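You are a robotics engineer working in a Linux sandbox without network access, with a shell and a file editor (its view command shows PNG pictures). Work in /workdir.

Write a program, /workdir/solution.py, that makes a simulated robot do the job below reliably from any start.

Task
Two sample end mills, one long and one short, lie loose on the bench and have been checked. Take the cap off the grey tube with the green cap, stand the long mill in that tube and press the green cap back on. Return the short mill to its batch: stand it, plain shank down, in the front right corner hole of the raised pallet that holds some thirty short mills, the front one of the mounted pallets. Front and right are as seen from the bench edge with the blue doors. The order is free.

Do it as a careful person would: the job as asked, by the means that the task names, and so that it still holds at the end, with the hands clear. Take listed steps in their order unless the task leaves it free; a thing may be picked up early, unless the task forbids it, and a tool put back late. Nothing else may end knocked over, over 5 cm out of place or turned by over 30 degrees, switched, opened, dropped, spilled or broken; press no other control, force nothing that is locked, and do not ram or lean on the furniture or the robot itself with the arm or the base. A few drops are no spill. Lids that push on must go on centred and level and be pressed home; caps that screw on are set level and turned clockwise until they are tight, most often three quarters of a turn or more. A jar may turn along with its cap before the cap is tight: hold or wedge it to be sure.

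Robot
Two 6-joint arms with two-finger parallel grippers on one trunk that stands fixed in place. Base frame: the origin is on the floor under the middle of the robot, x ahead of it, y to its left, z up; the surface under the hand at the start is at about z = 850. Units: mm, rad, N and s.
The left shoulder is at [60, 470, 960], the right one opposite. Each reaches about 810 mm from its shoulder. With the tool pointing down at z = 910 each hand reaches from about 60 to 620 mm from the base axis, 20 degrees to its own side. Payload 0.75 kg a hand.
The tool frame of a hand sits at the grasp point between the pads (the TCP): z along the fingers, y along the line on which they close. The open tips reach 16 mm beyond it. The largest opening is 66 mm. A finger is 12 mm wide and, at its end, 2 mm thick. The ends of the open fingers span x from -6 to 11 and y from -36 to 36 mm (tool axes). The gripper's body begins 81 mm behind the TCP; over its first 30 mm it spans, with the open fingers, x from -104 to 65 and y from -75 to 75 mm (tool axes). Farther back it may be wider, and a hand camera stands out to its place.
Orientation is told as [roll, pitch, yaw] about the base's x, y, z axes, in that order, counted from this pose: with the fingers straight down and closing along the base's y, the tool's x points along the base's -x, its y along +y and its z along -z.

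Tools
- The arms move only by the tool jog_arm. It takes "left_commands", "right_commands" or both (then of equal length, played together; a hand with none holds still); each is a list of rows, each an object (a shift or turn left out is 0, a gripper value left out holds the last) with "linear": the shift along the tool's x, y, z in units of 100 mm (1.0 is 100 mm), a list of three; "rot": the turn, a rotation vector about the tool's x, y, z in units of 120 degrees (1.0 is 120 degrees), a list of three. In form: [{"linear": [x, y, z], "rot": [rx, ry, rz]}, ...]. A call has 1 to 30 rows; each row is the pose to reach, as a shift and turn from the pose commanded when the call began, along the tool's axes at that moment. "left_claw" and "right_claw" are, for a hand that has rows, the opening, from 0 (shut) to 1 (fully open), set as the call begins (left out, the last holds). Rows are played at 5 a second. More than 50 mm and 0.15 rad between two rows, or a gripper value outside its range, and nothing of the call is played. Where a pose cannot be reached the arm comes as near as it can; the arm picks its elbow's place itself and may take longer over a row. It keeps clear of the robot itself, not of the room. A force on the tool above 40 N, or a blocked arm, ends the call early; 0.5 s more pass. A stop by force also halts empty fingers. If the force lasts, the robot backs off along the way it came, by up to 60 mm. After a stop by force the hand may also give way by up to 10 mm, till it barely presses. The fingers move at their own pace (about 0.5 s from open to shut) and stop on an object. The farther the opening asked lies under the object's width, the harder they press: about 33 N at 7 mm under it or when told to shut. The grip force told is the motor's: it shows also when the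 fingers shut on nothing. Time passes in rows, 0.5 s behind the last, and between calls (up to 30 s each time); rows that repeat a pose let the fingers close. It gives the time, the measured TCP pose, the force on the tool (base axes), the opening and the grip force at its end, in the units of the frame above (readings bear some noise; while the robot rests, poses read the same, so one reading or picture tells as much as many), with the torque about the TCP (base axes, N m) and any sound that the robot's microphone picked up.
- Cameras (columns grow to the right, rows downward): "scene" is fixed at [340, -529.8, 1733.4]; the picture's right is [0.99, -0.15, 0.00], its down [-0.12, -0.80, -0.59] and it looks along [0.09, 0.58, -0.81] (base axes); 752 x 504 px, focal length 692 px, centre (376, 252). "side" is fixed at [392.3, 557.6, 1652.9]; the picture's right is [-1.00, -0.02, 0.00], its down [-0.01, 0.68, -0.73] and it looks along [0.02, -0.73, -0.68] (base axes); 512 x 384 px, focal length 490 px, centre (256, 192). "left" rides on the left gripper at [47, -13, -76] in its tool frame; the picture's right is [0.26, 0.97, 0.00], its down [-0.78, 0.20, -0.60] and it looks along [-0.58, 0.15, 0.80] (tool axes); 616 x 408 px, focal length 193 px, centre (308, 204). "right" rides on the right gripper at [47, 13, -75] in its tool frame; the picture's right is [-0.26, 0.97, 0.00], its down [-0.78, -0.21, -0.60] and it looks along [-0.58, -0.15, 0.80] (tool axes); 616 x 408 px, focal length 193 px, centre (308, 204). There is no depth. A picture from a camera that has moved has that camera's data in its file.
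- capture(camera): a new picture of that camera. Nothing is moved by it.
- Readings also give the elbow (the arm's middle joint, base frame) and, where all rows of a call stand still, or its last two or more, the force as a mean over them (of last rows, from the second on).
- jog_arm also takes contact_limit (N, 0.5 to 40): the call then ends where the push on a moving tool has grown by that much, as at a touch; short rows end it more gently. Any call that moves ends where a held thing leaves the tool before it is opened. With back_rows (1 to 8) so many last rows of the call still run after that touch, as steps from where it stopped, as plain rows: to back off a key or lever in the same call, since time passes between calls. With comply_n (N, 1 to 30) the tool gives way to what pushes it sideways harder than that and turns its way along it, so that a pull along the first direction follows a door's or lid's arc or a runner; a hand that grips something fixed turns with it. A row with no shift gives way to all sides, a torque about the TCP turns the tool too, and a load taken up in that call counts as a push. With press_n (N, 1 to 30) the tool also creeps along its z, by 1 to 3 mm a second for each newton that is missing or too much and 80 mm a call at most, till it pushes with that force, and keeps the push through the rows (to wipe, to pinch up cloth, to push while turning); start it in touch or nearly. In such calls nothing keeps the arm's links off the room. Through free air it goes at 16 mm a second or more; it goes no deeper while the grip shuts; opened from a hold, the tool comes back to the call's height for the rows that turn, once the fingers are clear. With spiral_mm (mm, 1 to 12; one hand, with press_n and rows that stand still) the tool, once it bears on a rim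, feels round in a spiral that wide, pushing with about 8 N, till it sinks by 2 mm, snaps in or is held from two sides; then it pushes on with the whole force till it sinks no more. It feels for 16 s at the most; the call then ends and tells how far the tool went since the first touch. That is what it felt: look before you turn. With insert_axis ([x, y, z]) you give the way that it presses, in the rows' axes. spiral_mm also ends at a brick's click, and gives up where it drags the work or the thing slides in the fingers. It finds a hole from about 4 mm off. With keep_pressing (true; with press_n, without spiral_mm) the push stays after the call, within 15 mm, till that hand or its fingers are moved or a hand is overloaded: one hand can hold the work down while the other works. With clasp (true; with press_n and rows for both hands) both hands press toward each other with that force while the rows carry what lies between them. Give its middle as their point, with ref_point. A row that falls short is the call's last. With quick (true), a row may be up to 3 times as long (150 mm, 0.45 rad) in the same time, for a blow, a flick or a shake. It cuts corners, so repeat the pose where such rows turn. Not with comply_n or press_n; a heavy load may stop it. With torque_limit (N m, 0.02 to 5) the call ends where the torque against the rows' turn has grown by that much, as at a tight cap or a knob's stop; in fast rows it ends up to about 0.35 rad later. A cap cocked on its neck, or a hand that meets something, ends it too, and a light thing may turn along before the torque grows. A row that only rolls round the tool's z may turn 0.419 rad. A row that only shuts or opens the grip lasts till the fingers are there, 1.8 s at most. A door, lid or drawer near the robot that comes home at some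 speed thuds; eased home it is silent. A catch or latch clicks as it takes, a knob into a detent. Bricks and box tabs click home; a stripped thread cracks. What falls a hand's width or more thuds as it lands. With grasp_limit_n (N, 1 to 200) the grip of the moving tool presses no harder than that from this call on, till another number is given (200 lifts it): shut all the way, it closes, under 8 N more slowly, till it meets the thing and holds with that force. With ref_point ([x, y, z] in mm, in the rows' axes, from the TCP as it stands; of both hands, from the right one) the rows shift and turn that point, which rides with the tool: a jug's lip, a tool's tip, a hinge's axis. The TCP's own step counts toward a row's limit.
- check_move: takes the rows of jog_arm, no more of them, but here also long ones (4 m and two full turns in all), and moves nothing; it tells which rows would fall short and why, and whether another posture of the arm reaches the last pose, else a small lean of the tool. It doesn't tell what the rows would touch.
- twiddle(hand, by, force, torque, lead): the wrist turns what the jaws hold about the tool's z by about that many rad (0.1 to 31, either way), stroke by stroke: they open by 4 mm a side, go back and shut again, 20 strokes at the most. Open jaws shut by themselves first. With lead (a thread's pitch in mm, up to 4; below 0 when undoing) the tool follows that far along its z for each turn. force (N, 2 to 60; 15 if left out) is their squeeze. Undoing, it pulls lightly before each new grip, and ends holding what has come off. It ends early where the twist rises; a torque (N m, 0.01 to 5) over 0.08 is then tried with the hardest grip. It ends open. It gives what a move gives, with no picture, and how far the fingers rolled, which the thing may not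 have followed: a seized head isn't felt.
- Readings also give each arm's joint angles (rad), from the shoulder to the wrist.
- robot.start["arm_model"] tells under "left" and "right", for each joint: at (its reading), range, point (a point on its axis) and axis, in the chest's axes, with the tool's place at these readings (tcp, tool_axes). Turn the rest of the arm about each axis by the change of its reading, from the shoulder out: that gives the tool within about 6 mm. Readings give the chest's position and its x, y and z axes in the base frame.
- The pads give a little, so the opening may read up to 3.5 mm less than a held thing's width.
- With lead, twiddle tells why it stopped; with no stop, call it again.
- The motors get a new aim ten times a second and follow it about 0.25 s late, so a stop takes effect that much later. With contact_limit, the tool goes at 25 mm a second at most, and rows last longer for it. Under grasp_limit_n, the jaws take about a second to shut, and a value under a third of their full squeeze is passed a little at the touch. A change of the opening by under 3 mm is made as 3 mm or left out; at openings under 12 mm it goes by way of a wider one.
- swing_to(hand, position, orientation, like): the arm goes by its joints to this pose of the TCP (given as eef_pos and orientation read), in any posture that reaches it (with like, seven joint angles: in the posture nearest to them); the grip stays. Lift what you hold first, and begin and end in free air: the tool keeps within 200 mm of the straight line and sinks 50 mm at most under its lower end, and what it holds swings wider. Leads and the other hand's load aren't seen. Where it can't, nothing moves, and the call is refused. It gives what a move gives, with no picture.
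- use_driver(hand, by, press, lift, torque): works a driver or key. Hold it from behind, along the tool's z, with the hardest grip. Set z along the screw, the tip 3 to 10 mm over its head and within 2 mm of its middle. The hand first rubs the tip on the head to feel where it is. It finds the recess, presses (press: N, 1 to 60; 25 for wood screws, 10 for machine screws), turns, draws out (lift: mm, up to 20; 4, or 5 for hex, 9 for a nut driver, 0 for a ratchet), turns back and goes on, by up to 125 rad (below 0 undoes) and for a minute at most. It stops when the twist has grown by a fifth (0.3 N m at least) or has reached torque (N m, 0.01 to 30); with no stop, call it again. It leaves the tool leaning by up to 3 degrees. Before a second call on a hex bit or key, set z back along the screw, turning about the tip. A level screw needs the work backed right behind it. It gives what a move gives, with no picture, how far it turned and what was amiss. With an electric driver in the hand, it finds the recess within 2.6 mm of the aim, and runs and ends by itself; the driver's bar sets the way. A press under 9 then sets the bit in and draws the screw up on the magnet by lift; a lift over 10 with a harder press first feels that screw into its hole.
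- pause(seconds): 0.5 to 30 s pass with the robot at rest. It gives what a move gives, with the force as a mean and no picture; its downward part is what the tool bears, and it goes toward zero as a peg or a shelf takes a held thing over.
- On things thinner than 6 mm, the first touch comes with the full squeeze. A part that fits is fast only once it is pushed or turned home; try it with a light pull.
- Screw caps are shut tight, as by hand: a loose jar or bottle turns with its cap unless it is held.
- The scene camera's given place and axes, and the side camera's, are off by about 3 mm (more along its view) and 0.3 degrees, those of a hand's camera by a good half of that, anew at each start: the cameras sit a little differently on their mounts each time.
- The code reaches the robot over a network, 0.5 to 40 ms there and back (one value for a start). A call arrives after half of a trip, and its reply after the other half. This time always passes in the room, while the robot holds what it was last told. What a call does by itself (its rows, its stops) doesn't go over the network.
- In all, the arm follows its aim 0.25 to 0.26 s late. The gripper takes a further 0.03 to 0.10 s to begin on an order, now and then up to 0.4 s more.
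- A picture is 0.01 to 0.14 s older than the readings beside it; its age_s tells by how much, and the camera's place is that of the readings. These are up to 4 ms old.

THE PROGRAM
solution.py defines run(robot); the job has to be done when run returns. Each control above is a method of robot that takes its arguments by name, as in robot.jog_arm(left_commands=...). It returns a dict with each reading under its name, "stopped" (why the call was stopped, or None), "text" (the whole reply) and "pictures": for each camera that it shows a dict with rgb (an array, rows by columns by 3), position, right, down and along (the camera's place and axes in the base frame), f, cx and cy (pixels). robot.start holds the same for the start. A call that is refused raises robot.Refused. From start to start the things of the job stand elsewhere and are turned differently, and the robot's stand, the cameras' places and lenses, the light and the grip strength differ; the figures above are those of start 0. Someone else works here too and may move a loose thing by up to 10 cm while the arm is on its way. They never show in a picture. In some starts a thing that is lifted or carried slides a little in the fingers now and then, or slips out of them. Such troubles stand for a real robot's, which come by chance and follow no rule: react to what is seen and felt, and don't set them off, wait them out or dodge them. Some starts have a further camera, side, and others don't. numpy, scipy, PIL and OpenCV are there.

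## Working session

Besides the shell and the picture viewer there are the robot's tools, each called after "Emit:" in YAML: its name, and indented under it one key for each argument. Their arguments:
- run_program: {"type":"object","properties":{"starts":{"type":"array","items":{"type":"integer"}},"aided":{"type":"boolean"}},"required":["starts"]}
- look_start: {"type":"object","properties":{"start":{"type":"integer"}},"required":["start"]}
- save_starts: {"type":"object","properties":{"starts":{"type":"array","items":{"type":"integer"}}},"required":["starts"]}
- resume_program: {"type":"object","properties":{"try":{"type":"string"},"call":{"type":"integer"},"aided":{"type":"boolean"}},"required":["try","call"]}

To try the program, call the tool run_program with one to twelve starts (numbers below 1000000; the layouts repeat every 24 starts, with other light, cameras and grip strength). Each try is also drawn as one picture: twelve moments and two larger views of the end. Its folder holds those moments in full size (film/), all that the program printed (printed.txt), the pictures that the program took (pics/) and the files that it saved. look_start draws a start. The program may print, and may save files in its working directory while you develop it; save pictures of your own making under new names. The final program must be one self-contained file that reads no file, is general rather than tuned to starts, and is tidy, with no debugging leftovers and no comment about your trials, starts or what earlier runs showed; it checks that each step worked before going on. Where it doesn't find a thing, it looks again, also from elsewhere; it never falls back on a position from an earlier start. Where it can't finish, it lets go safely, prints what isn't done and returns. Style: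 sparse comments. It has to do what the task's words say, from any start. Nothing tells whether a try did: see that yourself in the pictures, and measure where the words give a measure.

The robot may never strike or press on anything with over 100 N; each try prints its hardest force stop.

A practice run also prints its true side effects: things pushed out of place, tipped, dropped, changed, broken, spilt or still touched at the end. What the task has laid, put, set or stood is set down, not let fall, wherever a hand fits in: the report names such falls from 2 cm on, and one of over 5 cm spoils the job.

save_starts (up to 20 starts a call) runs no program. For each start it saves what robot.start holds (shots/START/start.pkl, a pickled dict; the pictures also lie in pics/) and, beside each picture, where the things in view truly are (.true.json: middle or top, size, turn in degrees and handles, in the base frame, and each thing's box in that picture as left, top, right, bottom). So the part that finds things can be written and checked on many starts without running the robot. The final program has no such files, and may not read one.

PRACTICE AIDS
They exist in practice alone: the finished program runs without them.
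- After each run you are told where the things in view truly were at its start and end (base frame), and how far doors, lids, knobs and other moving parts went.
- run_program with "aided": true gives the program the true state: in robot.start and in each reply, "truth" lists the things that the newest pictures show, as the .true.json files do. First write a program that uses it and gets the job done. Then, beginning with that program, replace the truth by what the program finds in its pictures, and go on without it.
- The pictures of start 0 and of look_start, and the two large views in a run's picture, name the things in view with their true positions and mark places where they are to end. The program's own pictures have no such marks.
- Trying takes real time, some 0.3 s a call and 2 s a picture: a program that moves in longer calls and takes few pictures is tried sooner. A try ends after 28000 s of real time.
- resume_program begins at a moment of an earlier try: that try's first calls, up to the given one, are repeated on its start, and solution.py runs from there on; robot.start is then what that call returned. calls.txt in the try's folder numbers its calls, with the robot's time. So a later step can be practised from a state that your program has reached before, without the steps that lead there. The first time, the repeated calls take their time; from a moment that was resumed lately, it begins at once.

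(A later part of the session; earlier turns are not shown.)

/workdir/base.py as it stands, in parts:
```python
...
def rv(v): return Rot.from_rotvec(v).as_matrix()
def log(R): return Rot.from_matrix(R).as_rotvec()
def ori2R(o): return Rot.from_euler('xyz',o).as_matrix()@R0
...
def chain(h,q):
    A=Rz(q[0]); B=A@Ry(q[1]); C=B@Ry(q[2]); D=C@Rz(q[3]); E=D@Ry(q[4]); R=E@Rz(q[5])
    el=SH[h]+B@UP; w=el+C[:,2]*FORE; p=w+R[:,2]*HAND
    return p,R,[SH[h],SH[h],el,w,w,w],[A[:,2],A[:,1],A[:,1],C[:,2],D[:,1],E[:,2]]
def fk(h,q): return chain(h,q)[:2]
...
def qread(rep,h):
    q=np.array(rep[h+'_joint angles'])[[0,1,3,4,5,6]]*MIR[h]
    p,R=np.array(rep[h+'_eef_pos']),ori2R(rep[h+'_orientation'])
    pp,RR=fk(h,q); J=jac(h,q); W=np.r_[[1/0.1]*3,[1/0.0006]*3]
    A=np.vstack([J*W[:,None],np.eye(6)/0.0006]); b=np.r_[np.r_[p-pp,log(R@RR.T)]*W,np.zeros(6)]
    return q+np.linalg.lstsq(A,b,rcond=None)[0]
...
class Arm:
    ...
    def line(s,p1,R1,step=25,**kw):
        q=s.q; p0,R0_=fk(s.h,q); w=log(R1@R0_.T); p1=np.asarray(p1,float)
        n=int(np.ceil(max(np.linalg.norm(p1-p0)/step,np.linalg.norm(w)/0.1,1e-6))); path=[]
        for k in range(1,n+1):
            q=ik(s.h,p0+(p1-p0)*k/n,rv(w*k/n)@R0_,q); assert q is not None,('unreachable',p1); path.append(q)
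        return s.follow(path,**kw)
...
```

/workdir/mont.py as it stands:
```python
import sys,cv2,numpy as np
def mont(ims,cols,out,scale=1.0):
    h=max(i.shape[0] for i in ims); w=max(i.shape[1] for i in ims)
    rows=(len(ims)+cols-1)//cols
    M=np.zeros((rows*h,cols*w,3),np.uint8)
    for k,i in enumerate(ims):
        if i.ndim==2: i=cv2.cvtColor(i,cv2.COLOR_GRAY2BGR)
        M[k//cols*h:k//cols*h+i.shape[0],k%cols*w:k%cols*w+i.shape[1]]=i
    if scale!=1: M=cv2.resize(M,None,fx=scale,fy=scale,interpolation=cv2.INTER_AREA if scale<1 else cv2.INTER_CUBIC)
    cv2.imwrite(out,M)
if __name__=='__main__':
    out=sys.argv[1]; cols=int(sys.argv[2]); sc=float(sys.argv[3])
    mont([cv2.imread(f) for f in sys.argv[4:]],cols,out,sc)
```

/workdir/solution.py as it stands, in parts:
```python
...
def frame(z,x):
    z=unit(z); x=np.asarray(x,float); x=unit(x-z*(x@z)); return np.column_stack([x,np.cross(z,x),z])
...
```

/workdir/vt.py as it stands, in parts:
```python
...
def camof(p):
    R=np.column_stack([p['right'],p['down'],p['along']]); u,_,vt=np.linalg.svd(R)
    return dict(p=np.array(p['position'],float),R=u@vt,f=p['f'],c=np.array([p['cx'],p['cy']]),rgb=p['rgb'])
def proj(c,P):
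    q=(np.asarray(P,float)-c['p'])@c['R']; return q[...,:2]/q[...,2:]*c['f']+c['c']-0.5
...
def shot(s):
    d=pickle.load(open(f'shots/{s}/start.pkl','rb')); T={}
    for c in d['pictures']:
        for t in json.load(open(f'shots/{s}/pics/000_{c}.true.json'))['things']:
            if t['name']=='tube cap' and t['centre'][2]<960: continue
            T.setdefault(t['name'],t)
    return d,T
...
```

```bash
cd /workdir; cat > t6.py <<'E'
exec(open('base.py').read())
from scipy.optimize import least_squares
np.set_printoptions(precision=2,suppress=True,linewidth=200)
D=pickle.load(open('cal.pkl','rb'))
def gtorque(h,q):
    p,R,P,A=chain(h,q)
    ms=[((P[1]+P[2])/2,0.8,2),((P[2]+P[3])/2,0.7,3),(P[3]+R[:,2]*90-R[:,0]*10,0.8,6)]
    return np.array([sum(np.cross(c-P[j],[0,0,-9.81*m])@A[j] for c,m,k in ms if j<k)/1000 for j in range(6)])
for mode in ('off','off+flex','off+flex+mount'):
  print(mode)
  for key in sorted({d[:2] for d in D}):
    dd=[d for d in D if d[:2]==key]; h=key[1]
    def res(t,wrapit=True):
        out=[]
        for s,_,rep,cp,cR,x,qual,m in dd:
            q=qread(rep,h); p,R=fk(h,q); cl=R.T@(cp-p); Rl=R.T@cR
            dq=np.radians(t[:6]).copy()
            if 'flex' in mode: dq+=np.radians(gtorque(h,q)*np.r_[0,t[6:9],t[9],0])
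            p1,R1=fk(h,q+dq)
            c1=p1+R1@(cl+(t[10:13] if 'mount' in mode else 0)); 
            e=c1-(cp+x[:3]); e[:2]-=np.round(e[:2]/20)*20
            out.append(np.r_[e,np.degrees(log(R1@Rl@(rv(x[3:])@cR).T))*4])
        return np.array(out)
    t0=np.zeros(13)
    r=least_squares(lambda t:np.r_[res(t)[:,2:].ravel(),t*[1,1,1,.1,.1,.1,1,1,1,1,1,1,1]*.5],t0)
    r=least_squares(lambda t:np.r_[res(t).ravel(),t*.05],r.x,loss='soft_l1')
    e=res(r.x); print(key,r.x,'rms mm',np.sqrt((e[:,:3]**2).mean(0)),'deg',np.sqrt((e[:,3:]**2).mean(0))/4)
E
python3 t6.py
```

```text
off
(0, 'right') [-0.34  0.56 -0.96  0.14  1.78 -1.32  0.    0.    0.    0.    0.    0.    0.  ] rms mm [1.36 1.78 1.49] deg [0.21 0.23 0.14]
(1, 'left') [ 1.64 -0.71  0.44 -4.35  0.71  1.23  0.    0.    0.    0.    0.    0.    0.  ] rms mm [0.66 0.54 0.69] deg [0.17 0.16 0.14]
(1, 'right') [-0.14  0.03 -0.04  0.39  0.12 -1.42  0.    0.    0.    0.    0.    0.    0.  ] rms mm [0.33 0.56 0.52] deg [0.09 0.06 0.05]
(3, 'right') [ 1.24  1.38 -1.93 -3.99 -3.47 -0.62  0.    0.    0.    0.    0.    0.    0.  ] rms mm [0.72 0.75 1.15] deg [0.15 0.15 0.21]
(6, 'left') [ 2.13 -0.92  1.14 -5.52 -0.63  1.13  0.    0.    0.    0.    0.    0.    0.  ] rms mm [1.59 1.6  1.09] deg [0.2  0.13 0.37]
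off+flex
(0, 'right') [-0.35  0.73 -2.26  0.18  1.7  -1.36 -0.02  0.34 -0.16  0.28  0.    0.    0.  ] rms mm [1.31 1.82 1.24] deg [0.24 0.25 0.15]
(1, 'left') [ 1.66 -0.56  0.36 -4.32  0.34  1.26 -0.03  0.02  0.23  1.1   0.    0.    0.  ] rms mm [0.63 0.47 0.61] deg [0.17 0.12 0.15]
(1, 'right') [-0.15 -0.17 -1.21  0.46  0.17 -1.46  0.03  0.3  -0.19 -0.11  0.    0.    0.  ] rms mm [0.37 0.54 0.36] deg [0.09 0.05 0.05]
(3, 'right') [ 1.23  1.95 -0.56 -3.94 -3.46 -0.65 -0.09 -0.36  0.3  -0.03  0.    0.    0.  ] rms mm [0.77 0.79 1.  ] deg [0.14 0.15 0.2 ]
(6, 'left') [ 2.12 -0.66 -0.16 -5.4  -0.56  1.13 -0.04  0.34  0.47 -0.25  0.    0.    0.  ] rms mm [1.45 1.61 1.23] deg [0.11 0.15 0.37]
off+flex+mount
(0, 'right') [-0.52  1.74 -2.28  0.32  1.81 -1.53 -0.08  0.24 -0.8  -0.47  1.77  0.96 -4.91] rms mm [0.7  0.69 0.46] deg [0.19 0.21 0.13]
(1, 'left') [ 1.73  0.03  1.22 -4.36  0.28  1.28 -0.06 -0.28  0.11  0.92 -0.46  0.43 -2.45] rms mm [0.5  0.39 0.49] deg [0.17 0.11 0.15]
(1, 'right') [-0.15  0.18 -0.5   0.46  0.15 -1.43  0.01  0.07 -0.2  -0.17  0.6   0.55 -1.26] rms mm [0.21 0.25 0.31] deg [0.06 0.06 0.05]
(3, 'right') [ 1.34  1.56 -2.38 -4.   -3.48 -0.6  -0.04  0.17  0.19 -0.2  -1.09  1.26 -0.04] rms mm [0.55 0.7  0.67] deg [0.14 0.13 0.16]
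(6, 'left') [ 1.8  -0.97  3.41 -5.22 -0.42  0.99 -0.05 -0.57  0.63  0.13  1.34 -2.29  3.43] rms mm [1.16 0.98 0.73] deg [0.11 0.11 0.24]
```

```bash
cd /workdir
mkdir -p src; cat > src/a_geometry.py <<'E'
"""Pack the long end mill into its tube and return the short one to its pallet."""
import itertools

import cv2
import numpy as np
from scipy.optimize import least_squares
from scipy.spatial.transform import Rotation

# Sizes and heights in mm.
BENCH = 850.0
MILL_R = 5.0
LONG, SHORT = 128.0, 89.0
TUBE_R, TUBE_H = 14.0, 134.0
CAP_R, CAP_H, CAP_OVERLAP = 16.25, 14.0, 11.0
PLATE, HOLE_DEPTH, PITCH, COLUMNS, ROWS = BENCH + 161.0, 34.0, 20.0, 8, 12

X, Y, Z = np.eye(3)
DOWN = np.diag([-1.0, 1.0, -1.0])


class Trouble(Exception):
    """A step did not work and may be tried again."""


def unit(v):
    v = np.asarray(v, float)
    return v / np.linalg.norm(v, axis=-1, keepdims=True)


def turn(vector):
    return Rotation.from_rotvec(vector).as_matrix()


def turn_of(matrix):
    return Rotation.from_matrix(matrix).as_rotvec()


def about_y(a):
    c, s = np.cos(a), np.sin(a)
    return np.array([[c, 0, s], [0, 1, 0], [-s, 0, c]])


def about_z(a):
    c, s = np.cos(a), np.sin(a)
    return np.array([[c, -s, 0], [s, c, 0], [0, 0, 1]])


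def heading(a):
    return np.array([np.cos(a), np.sin(a), 0.0])


def bearing(v):
    return np.arctan2(v[1], v[0])


def wrap(a):
    return (a + np.pi) % (2 * np.pi) - np.pi


def at_height(p, z):
    return np.array([p[0], p[1], z], float)


def axes(z, x):
    """Tool axes with the fingers along z and the camera side toward x."""
    z = unit(z)
    x = unit(np.asarray(x, float) - z * np.dot(x, z))
    return np.column_stack([x, np.cross(z, x), z])


def aimed(yaw, dip):
    """Tool axes pointing along yaw and dip below level, the camera underneath."""
    h = heading(yaw)
    return axes(h * np.cos(dip) - Z * np.sin(dip), -h * np.sin(dip) - Z * np.cos(dip))


class View:
    """A picture with the pose of its camera."""

    def __init__(self, rgb, position, rotation, focal, centre):
        self.rgb, self.p, self.R, self.f, self.c = rgb, position, rotation, focal, centre

    @classmethod
    def of(cls, picture):
        u, _, vt = np.linalg.svd(np.column_stack([picture[k] for k in ("right", "down", "along")]))
        centre = np.array([picture["cx"], picture["cy"]], float) - 0.5
        return cls(np.asarray(picture["rgb"]), np.array(picture["position"], float), u @ vt, picture["f"], centre)

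    def placed(self, position, rotation):
        return View(self.rgb, position, rotation, self.f, self.c)

    def nudged(self, by):
        return self.placed(self.p + by[:3], turn(by[3:]) @ self.R)

    def grey(self):
        return self.rgb.astype(np.float32).mean(axis=2)

    def project(self, points):
        q = (np.asarray(points, float) - self.p) @ self.R
        return q[..., :2] / np.maximum(q[..., 2:], 1e-3) * self.f + self.c

    def shows(self, points, margin=1):
        uv = self.project(points)
        return ((uv >= margin) & (uv <= np.array(self.rgb.shape[1::-1]) - 1 - margin)).all(axis=-1)

    def rays(self, pixels):
        xy = (np.asarray(pixels, float) - self.c) / self.f
        return unit(np.concatenate([xy, np.ones_like(xy[..., :1])], axis=-1) @ self.R.T)

    def on_level(self, pixels, z):
        d = self.rays(pixels)
        return self.p + d * (z - self.p[2]) / np.minimum(d[..., 2:], -1e-6)

    def sample(self, image, points):
        uv = np.clip(self.project(points), -1e4, 1e4).astype(np.float32)
        return cv2.remap(image, uv[..., 0], uv[..., 1], cv2.INTER_LINEAR, borderMode=cv2.BORDER_REPLICATE)

    def scale(self, point):
        """Pixels per mm at a point."""
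        return self.f / max((point - self.p) @ self.R[:, 2], 1.0)


def level_grid(x0, x1, y0, y1, z, step):
    x, y = np.meshgrid(np.arange(x0, x1 + step / 2, step), np.arange(y0, y1 + step / 2, step))
    return np.dstack([x, y, np.full(x.shape, z)])


def blur(image, sigma):
    return cv2.GaussianBlur(image, (0, 0), sigma)


def vertex(a, b, c):
    """Offset of the extremum of the parabola through three samples."""
    bend = a - 2 * b + c
    return np.clip(0.5 * (a - c) / np.where(np.abs(bend) < 1e-9, 1e-9, bend), -1, 1)
E
cat > src/b_pallet.py <<'E'


# ---- The pallet. Its frame has the origin in the front right hole of the top plate.

def plate_drawing(box, step):
    """Expected brightness of the pallet's top: plate 1, openings 0, rails brighter."""
    far_x, far_y = PITCH * (COLUMNS - 0.5), PITCH * (ROWS - 0.5)
    grid, total = level_grid(*box, 0, step), 0
    for dx, dy in itertools.product((-0.33, 0, 0.33), repeat=2):
        x, y = grid[..., 0] + dx * step, grid[..., 1] + dy * step
        u, v = (x + 10) % PITCH - 10, (y + 10) % PITCH - 10
        opening = (np.hypot(u, v) < 6.9) | (np.abs(u) + np.abs(v) > 15.5)
        plate = (x > -10) & (x < far_x) & (y > -10) & (y < far_y)
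        rails = (x > -13) & (x < far_x + 3) & (y > -23) & (y < far_y + 13)
        total = total + np.where(plate, 1.0 - opening, np.where(rails, 1.3, 0.55))
    return (total / 9).astype(np.float32)


def contrast(image, step):
    detail = image - blur(image, 9 / step)
    return detail / np.sqrt(blur(detail * detail, 12 / step) + 0.01)


PLATE_BOX = (-20, 160, -30, 250)
PLATE_DRAWING = contrast(plate_drawing(PLATE_BOX, 2.5), 2.5)
CELL_DRAWING = plate_drawing((9, 31, 9, 31), 0.5)


def without_glints(patch):
    level = np.percentile(patch, 68)
    return np.maximum(np.minimum(patch, 2.2 * level - patch), 0.35 * level).astype(np.float32)


def match_holes(view, grey, reach, spare=0):
    """Finds holes near where a view in the pallet's frame expects them: (cell, pixel, quality)."""
    step, found = 0.5, []
    n = int(reach / step)
    around = level_grid(-11 - reach, 11 + reach, -11 - reach, 11 + reach, 0, step)
    for cell in itertools.product(range(-spare, COLUMNS + spare), range(-spare, ROWS + spare)):
        hole = at_height(np.array(cell) * PITCH, 0)
        if not view.shows(hole + around[::len(around) - 1, ::len(around) - 1]).all():
            continue
        uv = view.project([hole, hole + X, hole + Y])
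        scales = np.linalg.svd(uv[1:] - uv[0])[1]
        if scales[1] < 0.25:
            continue
        drawing = blur(CELL_DRAWING, max(0.6, 0.6 / scales.mean() / step))
        fit = cv2.matchTemplate(without_glints(view.sample(grey, hole + around)), drawing, cv2.TM_CCOEFF_NORMED)
        j, i = np.unravel_index(fit.argmax(), fit.shape)
        if fit[j, i] > 0.45 and 0 < i < 2 * n and 0 < j < 2 * n:
            shift = np.array([i + vertex(*fit[j, i - 1:i + 2]) - n, j + vertex(*fit[j - 1:j + 2, i]) - n, 0]) * step
            found.append((cell, view.project(hole + shift), fit[j, i]))
    return found


def lock_on_holes(view, grey, reaches=(5, 3, 2), slack=(12.0, 0.06)):
    """Moves a view in the pallet's frame till the holes fit. Gives it with holes, pixels and qualities."""
    by = np.zeros(6)
    for reach in reaches:
        found = match_holes(view.nudged(by), grey, reach)
        if len(found) < 8:
            return None
        holes = np.array([at_height(np.array(f[0]) * PITCH, 0) for f in found])
        pixels, quality = np.array([f[1] for f in found]), np.array([f[2] for f in found])

        def misfit(b):
            off = (view.nudged(b).project(holes) - pixels) * 2 * quality[:, None] ** 2
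            return np.r_[off.ravel(), 0.2 * b[:3] / slack[0], 0.2 * b[3:] / slack[1]]
        by = least_squares(misfit, by, loss="cauchy", f_scale=0.15 * reach, x_scale=[1] * 3 + [0.005] * 3).x
    view = view.nudged(by)
    good = np.linalg.norm(view.project(holes) - pixels, axis=1) < 0.7
    return (view, holes[good], pixels[good], quality[good]) if good.sum() >= 8 else None


def plate_scores(view, log_grey, box):
    """How well the whole plate fits with its origin at each point of a box in the view's frame."""
    grid = level_grid(*(np.array(box) + PLATE_BOX), 0, 2.5)
    seen = view.shows(grid).astype(np.float32)
    image = contrast(view.sample(log_grey, grid), 2.5) * cv2.erode(seen, np.ones((5, 5)))
    return cv2.matchTemplate(image, PLATE_DRAWING, cv2.TM_CCORR) / PLATE_DRAWING.size


def border_score(view, grey):
    """How well the rails and the outer holes fit, for telling the plate from its shifts by a hole."""
    total = 0.0
    for box in BORDER_BOXES:
        grid = level_grid(*box, 0, 1.0)
        if view.shows(grid).all():
            image = view.sample(grey, grid)
            image = np.log(np.minimum(image, 1.15 * np.percentile(image, 85)) + 15).astype(np.float32)
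            total += float(cv2.matchTemplate(image, BORDER_BOXES[box], cv2.TM_CCOEFF_NORMED)[0, 0]) ** 3
    return total


BORDER_BOXES = {box: blur(plate_drawing(box, 1.0), 0.8) for box in
                [(x, x + 40, y, y + 54) for x in (-20, 20, 60, 100, 120) for y in (-27, 193)] +
                [(x, x + 48, y, y + 40) for x in (-18, 110) for y in range(10, 190, 40)]}


def find_plate(view, box, turns, slack=(12.0, 0.06), tries=3):
    """Searches a box of the base frame for the plate. Gives a lock in the pallet's frame and its score."""
    grey = view.grey()
    log_grey = np.log(blur(grey, 0.7) + 12)
    lifted = view.nudged(np.r_[0, 0, -PLATE, 0, 0, 0])
    guesses = []
    for vector in turns:
        scores = plate_scores(lifted.nudged(np.r_[0, 0, 0, vector]), log_grey, box)
        j, i = np.unravel_index(scores.argmax(), scores.shape)
        guesses.append((scores[j, i], np.r_[-box[0] - 2.5 * i, -box[2] - 2.5 * j, 0, vector]))
    best = None
    for _, guess in sorted(guesses, key=lambda g: -g[0])[:tries]:
        lock = lock_on_holes(lifted.nudged(guess), grey, slack=slack)
        if lock and (best is None or lock[3].sum() > best[3].sum()):
            best = lock
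    if best is None:
        return None, 0.0
    shifts = [best[0].nudged(np.r_[i * PITCH, j * PITCH, 0, 0, 0, 0]) for i in range(-3, 4) for j in range(-4, 5)]
    scores = np.array([border_score(v, grey) for v in shifts])
    order = np.argsort(-scores)
    return lock_on_holes(shifts[order[0]], grey, (2,), slack), scores[order[0]], scores[order[1]]
E
cat > t7.py <<'E'
import time,sys
exec(open('src/a_geometry.py').read()); exec(open('src/b_pallet.py').read())
from vt import shot
np.set_printoptions(precision=1,suppress=True,linewidth=200)
t0=time.time()
for s in range(32):
    d,T=shot(s); H=np.array(T['front pallet front right hole']['top'])
    o=''
    for cn in ('scene','side'):
        v=View.of(d['pictures'][cn])
        r=find_plate(v,(450,800,-330,120),[Z*a for a in np.radians(np.arange(-15,16,3))],slack=(3,0.005),tries=2)
        if r[0] is None: o+=' | none'; continue
        l=r[0]; Rr=v.R@l[0].R.T; c=l[1].mean(0); org=v.on_level(l[0].project(c),PLATE)-about_z(bearing(Rr[:,0]))@c
        o+=f' | {(org-H)[:2]} yaw {np.degrees(bearing(Rr[:,0])):.1f} n {len(l[1])} b {r[1]:.1f} {r[2]:.1f}'
    print(s,o)
print(time.time()-t0)
E
python3 t7.py
```

```text
0  | [3.6 3.5] yaw 0.2 n 72 b 7.5 5.2 | [-0.7 -0.2] yaw -0.3 n 30 b 2.6 2.4
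1  | [1.5 5. ] yaw -0.1 n 59 b 4.6 3.4 | [ 0.8 -0.4] yaw -0.0 n 47 b 5.6 3.9
2  | [ 8.6 -0.1] yaw -0.0 n 46 b 3.7 2.8 | none
3  | [3.7 1.2] yaw -0.1 n 33 b 3.6 2.5 | [-97.9   2.2] yaw -0.0 n 26 b 2.4 2.0
4  | [-2.1 -3.7] yaw 0.0 n 28 b 3.4 2.1 | [ 6.6 -1.8] yaw -0.1 n 43 b 3.6 2.4
5  | [-2.8  2.9] yaw 0.1 n 17 b 2.1 1.4 | [ 4.  -2.6] yaw -0.1 n 33 b 3.5 2.5
6  | [-3.4  0.5] yaw -0.1 n 59 b 7.4 5.4 | [-77.7  -1.1] yaw 0.0 n 28 b 2.8 2.6
7  | [ 4.5 -7. ] yaw -0.2 n 70 b 5.0 4.2 | [-3.   0.2] yaw -0.2 n 32 b 2.5 1.7
8  | [19.8  7.6] yaw -0.1 n 33 b 2.6 1.9 | [-0.3  2.6] yaw 0.1 n 56 b 5.6 4.1
9  | [ 5.9 -2.4] yaw 0.2 n 35 b 2.8 2.5 | [1.6 5.9] yaw -0.0 n 56 b 3.4 2.4
10  | [ 0.7 -4.6] yaw -0.2 n 68 b 5.0 3.1 | [ 3.3 -1.3] yaw -0.0 n 65 b 4.1 3.8
11  | [-0.4  5.3] yaw 0.2 n 78 b 6.3 4.7 | [-5.5 10.5] yaw -0.0 n 25 b 3.0 2.6
12  | [-1.6 10.5] yaw 0.2 n 49 b 3.8 2.8 | none
13  | [-5.8  7.5] yaw 0.1 n 68 b 5.9 4.5 | [-2.5 -0.2] yaw 0.1 n 49 b 4.1 3.0
14  | [3.7 5.8] yaw 0.2 n 65 b 5.8 3.9 | [1.1 2. ] yaw -0.0 n 71 b 7.9 5.7
15  | [-3.3  6.6] yaw -0.4 n 80 b 7.8 6.3 | [-3.4  1.9] yaw 0.0 n 80 b 7.5 5.4
16  | [-2.6  2.2] yaw 0.0 n 10 b 1.9 1.3 | [-1.1  0.8] yaw 0.0 n 53 b 4.3 3.7
17  | [-3.8 -4.6] yaw -0.1 n 74 b 4.8 3.4 | [-5.6  1.2] yaw -0.1 n 60 b 5.4 3.7
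18  | [ -1.2 -11.2] yaw -0.2 n 50 b 3.2 2.2 | [-2.9 -0.7] yaw -0.7 n 24 b 2.2 1.7
19  | [2.2 0.7] yaw 0.1 n 83 b 7.5 5.2 | [3.  5.1] yaw 0.0 n 43 b 6.3 4.2
20  | [-2.3 -1.9] yaw -0.1 n 21 b 3.0 2.7 | [-7.8  0.7] yaw 0.1 n 9 b 2.3 2.0
21  | [-0.6  1.4] yaw -0.1 n 71 b 4.9 4.2 | [-143.4    1.3] yaw 0.1 n 10 b 0.8 0.4
22  | [2.1 5. ] yaw 0.1 n 61 b 4.4 3.4 | [-1.8  1.5] yaw -0.0 n 55 b 5.6 3.8
23  | [ 6.6 -0.9] yaw -0.4 n 49 b 3.9 2.8 | [ 2.7 -3.9] yaw -0.1 n 52 b 3.6 2.7
24  | [-6.1 -4.6] yaw 0.1 n 63 b 5.3 4.2 | [-99.4   1.8] yaw -0.1 n 28 b 2.5 2.1
25  | [0.8 0.5] yaw -0.2 n 72 b 6.6 5.1 | [-2.  -0.4] yaw 0.1 n 63 b 3.6 2.5
26  | [-101.6    2.2] yaw -0.3 n 26 b 2.8 2.4 | [1.7 0.3] yaw -0.2 n 60 b 6.4 5.3
27  | [ 1.  -2.9] yaw -0.2 n 64 b 6.2 4.3 | [-1.6 -3. ] yaw -0.1 n 63 b 4.9 4.0
28  | [0.6 7.4] yaw 0.2 n 70 b 5.1 4.2 | [-2.3  0.3] yaw 0.1 n 74 b 5.6 3.9
29  | [ 2.2 -0.9] yaw 0.2 n 37 b 2.5 2.3 | [0.9 2.1] yaw 0.2 n 57 b 2.7 2.1
30  | [-5.5  2.6] yaw 0.0 n 58 b 4.7 3.2 | [-4.8  3.8] yaw 0.1 n 65 b 6.1 3.9
31  | [-3.6  3.2] yaw 0.3 n 68 b 6.0 4.7 | [19.5  4.6] yaw -0.2 n 21 b 3.0 2.4
75.36365723609924
```

```bash
cd /workdir; python3 - <<'E'
s=open('src/b_pallet.py').read()
a=s.index('def border_score'); b=s.index('def find_plate')
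s=s[:a]+'''def border_drawings(box):
    """The plate's border in a box, and what the box would show if the holes went on."""
    inward = np.array([40 if box[0] < 60 else -40] * 2 + [40 if box[2] < 100 else -40] * 2)
    return box, blur(plate_drawing(box, 1.0), 0.8), blur(plate_drawing(np.array(box) + inward, 1.0), 0.8)


BORDERS = ([border_drawings((x, x + 40, y, y + 38)) for x in (-18, 20, 60, 100, 118) for y in (-27, 209)] +
           [border_drawings((x, x + 27, y, y + 40)) for x in (-16, 129) for y in range(-10, 230, 40)])


def border_score(view, grey):
    """Tells the plate from its shifts by whole holes."""
    total = 0.0
    for box, border, endless in BORDERS:
        grid = level_grid(*box, 0, 1.0)
        if view.shows(grid).all():
            image = view.sample(grey, grid)
            image = np.log(np.minimum(image, 1.15 * np.percentile(image, 80)) + 15).astype(np.float32)
            fits = [max(cv2.matchTemplate(image, t, cv2.TM_CCOEFF_NORMED)[0, 0], 0) for t in (border, endless)]
            total += float(fits[0] ** 3 - fits[1] ** 3)
    return total


'''+s[b:]
open('src/b_pallet.py','w').write(s)
E
python3 t7.py | awk '{print}' | cut -c1-110 | grep -E "^(0|2|3|6|8|9|16|20|21|24|26|29|31) "; cat > t8.py <<'E'
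import time,sys,pickle
exec(open('src/a_geometry.py').read()); exec(open('src/b_pallet.py').read())
from vt import shot
np.set_printoptions(precision=0,suppress=True,linewidth=200)
t0=time.time()
TU=[np.radians(r) for r in itertools.product((-6,-3,0,3,6),repeat=3) if np.linalg.norm(r)<7.5]
D=pickle.load(open('cal.pkl','rb')); k=0
for s in (0,1,3,6):
    L=pickle.load(open(f'runs/005_start{s}/log.pkl','rb')); H=np.array(shot(s)[1]['front pallet front right hole']['top'])
    for n,kw,d in L:
        if n!='capture': continue
        v=View.of(d['pictures'][kw['camera']]); k+=1
        r=find_plate(v,(480,780,-260,50),TU)
        if r[0] is None: print(k-1,'none',end='|'); continue
        l=r[0]; print(k-1,(l.__getitem__(0).p+[H[0],H[1],PLATE]-v.p)[:2],len(l[1]),f'{r[1]:.1f} {r[2]:.1f}',end=' | ' if k%5 else '\n')
print(time.time()-t0,len(TU))
E
python3 t8.py
```

```text
0  | [3.6 3.5] yaw 0.2 n 72 b 6.1 2.9 | [-0.7 -0.2] yaw -0.3 n 30 b 1.9 1.4
2  | [ 8.6 -0.1] yaw -0.0 n 46 b 3.7 2.2 | none
3  | [3.7 1.2] yaw -0.1 n 33 b 2.2 1.4 | [-97.9   2.2] yaw -0.0 n 26 b 1.8 1.0
6  | [-3.4  0.5] yaw -0.1 n 59 b 6.2 3.7 | [ 2.3 -1. ] yaw 0.0 n 35 b 1.7 1.6
8  | [-20.2   7.6] yaw -0.1 n 38 b 1.4 1.3 | [-0.3  2.6] yaw 0.1 n 56 b 4.5 2.9
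9  | [ 5.9 -2.4] yaw 0.2 n 35 b 1.8 1.6 | [1.6 5.9] yaw -0.0 n 56 b 2.3 1.0
16  | [-2.6  2.2] yaw 0.0 n 10 b 1.7 0.9 | [-1.1  0.8] yaw 0.0 n 53 b 4.0 2.4
20  | [-2.3 -1.9] yaw -0.1 n 21 b 3.2 2.8 | [-7.8  0.7] yaw 0.1 n 9 b 2.3 1.5
21  | [-0.6  1.4] yaw -0.1 n 71 b 4.2 2.6 | [-63.4   1.5] yaw 0.1 n 10 b 0.4 0.4
24  | [-6.1 -4.6] yaw 0.1 n 63 b 4.9 2.7 | [-19.4   1.7] yaw -0.1 n 33 b 1.3 1.3
26  | [-1.7  1.7] yaw -0.3 n 34 b 1.5 1.4 | [1.7 0.3] yaw -0.2 n 60 b 6.0 3.5
29  | [ 2.2 -0.9] yaw 0.2 n 37 b 1.7 1.5 | [0.9 2.1] yaw 0.2 n 57 b 2.2 0.9
31  | [-3.6  3.2] yaw 0.3 n 68 b 5.1 2.8 | [-0.5  4.6] yaw -0.2 n 29 b 1.4 0.9
0 [-0. -2.] 19 1.3 0.9 | 1 [ 3. -2.] 17 2.2 1.6 | 2 [-0. -5.] 41 3.5 2.2 | 3 [ 3. -3.] 22 2.6 1.7 | 4 [ 0. -4.] 52 3.7 2.1
5 [-0. -5.] 49 3.6 2.4 | 6 [ 0. -5.] 46 4.5 2.7 | 7 [ 3. -5.] 24 1.5 0.6 | 8 [ 3. -5.] 50 2.2 0.9 | 9 [ 4. -2.] 37 2.3 1.1
10 [-0. -4.] 43 3.6 2.4 | 11 [ 3. -1.] 22 2.6 1.9 | 12 [ 3. -2.] 23 2.5 1.6 | 13 [ 4. -2.] 20 2.4 1.7 | 14 [ 2. -1.] 16 2.1 1.5
15 [ 0. -3.] 47 2.7 1.1 | 16 [0. 8.] 37 2.4 1.2 | 17 [ 7. 14.] 43 2.2 1.2 | 18 [ 5. 13.] 23 1.9 1.0 | 19 [ 5. 14.] 54 2.7 1.1
20 [ 2. 11.] 61 2.9 1.5 | 21 [1. 9.] 48 3.2 1.1 | 22 [2. 8.] 28 3.0 1.8 | 23 [1. 8.] 46 3.4 1.5 | 24 [1. 9.] 37 3.0 1.0
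25 [ 4. 13.] 37 3.0 1.3 | 26 [ 2. 10.] 40 2.6 1.5 | 27 [ 3. 12.] 47 2.8 1.6 | 28 [ 2. 10.] 52 2.8 1.5 | 29 [  2. -30.] 47 0.9 0.7
30 [-1.  8.] 42 2.0 1.2 | 31 [-1.  7.] 40 2.4 1.3 | 32 [ 0. -1.] 31 3.6 2.2 | 33 [ 1. -3.] 28 1.5 0.8 | 34 [ 2. -2.] 25 2.1 1.6
35 [ 1. -1.] 34 4.0 2.6 | 36 [ 1. -1.] 25 2.1 1.5 | 37 [1. 0.] 56 4.9 2.7 | 38 [0. 1.] 34 2.9 1.3 | 39 [1. 1.] 56 4.2 1.9
40 [1. 0.] 64 5.2 2.8 | 41 [1. 1.] 63 5.0 2.2 | 42 [1. 1.] 65 4.6 2.9 | 43 [-0.  2.] 14 1.6 1.1 | 44 [ 1. -0.] 47 3.3 2.0
45 [0. 1.] 33 2.5 1.5 | 46 [ 1. -0.] 41 1.8 0.9 | 47 [ 1. -0.] 44 2.6 1.0 | 48 [-10.   7.] 30 2.6 1.8 | 49 [-13.   8.] 26 2.2 1.2
50 [-13.   9.] 41 3.2 1.8 | 51 [-11.   8.] 18 2.7 1.7 | 52 [-9.  9.] 39 3.9 2.5 | 53 [-14.  10.] 40 3.2 1.5 | 54 [-15.   9.] 34 1.1 0.9
55 [-13.   9.] 36 3.2 1.7 | 56 [-15.  10.] 50 3.5 1.8 | 57 [-22.  14.] 31 2.6 0.9 | 58 [-18.  13.] 21 2.0 1.3 | 59 [-18.  13.] 25 2.4 1.4
60 [-15.  11.] 33 3.6 1.7 | 61 [-14.   9.] 28 3.2 2.2 | 62 [-11.   9.] 41 3.7 1.6 | 63 [-9.  7.] 25 2.5 1.8 | 64 [ 2. 11.] 51 2.3 1.0
65 [ 5. 14.] 32 1.4 0.8 | 66 [ 8. 13.] 56 3.2 1.5 | 67 [ 7. 17.] 54 2.8 1.0 | 68 [ 7. 14.] 37 1.5 0.9 | 69 [ 8. 14.] 52 2.4 1.1
70 [2. 9.] 55 3.0 1.4 | 71 [ 8. 15.] 57 2.0 0.8 | 72 [ 9. 14.] 63 4.0 2.0 | 73 [ 6. 13.] 58 3.5 1.6 | 74 [ 3. 12.] 55 2.9 1.1
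75 [ 9. 19.] 54 2.6 1.1 | 76 [ 5. 13.] 58 2.3 1.2 | 77 [ 6. 13.] 26 1.5 0.8 | 78 [ 4. 12.] 41 1.3 0.8 | 79 [ 4. 15.] 53 1.6 1.0
95.79450869560242 81
```

```bash
cd /workdir
cat > t9.py <<'E'
exec(open('base.py').read())
from vt import *
def ortho(s,cn,h,ax):
    d,T=shot(s); c=camof(d['pictures'][cn]); p=np.array(d[h+'_eef_pos']); R=ori2R(d[h+'_orientation'])
    A,B=np.meshgrid(np.arange(-130,130,0.5),np.arange(-260,40,0.5))
    P=p+A[...,None]*R[:,ax]+B[...,None]*R[:,2]; uv=proj(c,P).astype(np.float32)
    im=cv2.remap(c['rgb'],uv[...,0],uv[...,1],cv2.INTER_CUBIC)[...,::-1]; im=(255*(im/255.)**0.55).astype(np.uint8).copy()
    for k in range(-100,101,50): cv2.line(im,((k+130)*2,0),((k+130)*2,600),(0,255,255) if k else (0,0,255),1)
    for k in range(-250,41,50): cv2.line(im,(0,(k+260)*2),(520,(k+260)*2),(0,255,255) if k else (0,0,255),1)
    print(s,cn,h,np.round(R.T@unit(c['p']-p),2))
    return im
mont([ortho(8,'scene','right',1),ortho(23,'scene','left',0),ortho(12,'scene','right',0)],3,'v/a.png')
E
python3 t9.py
```

```text
8 scene right [-0.85  0.2  -0.48]
23 scene left [-0.24 -0.9  -0.36]
12 scene right [-0.1  -0.85 -0.52]
```

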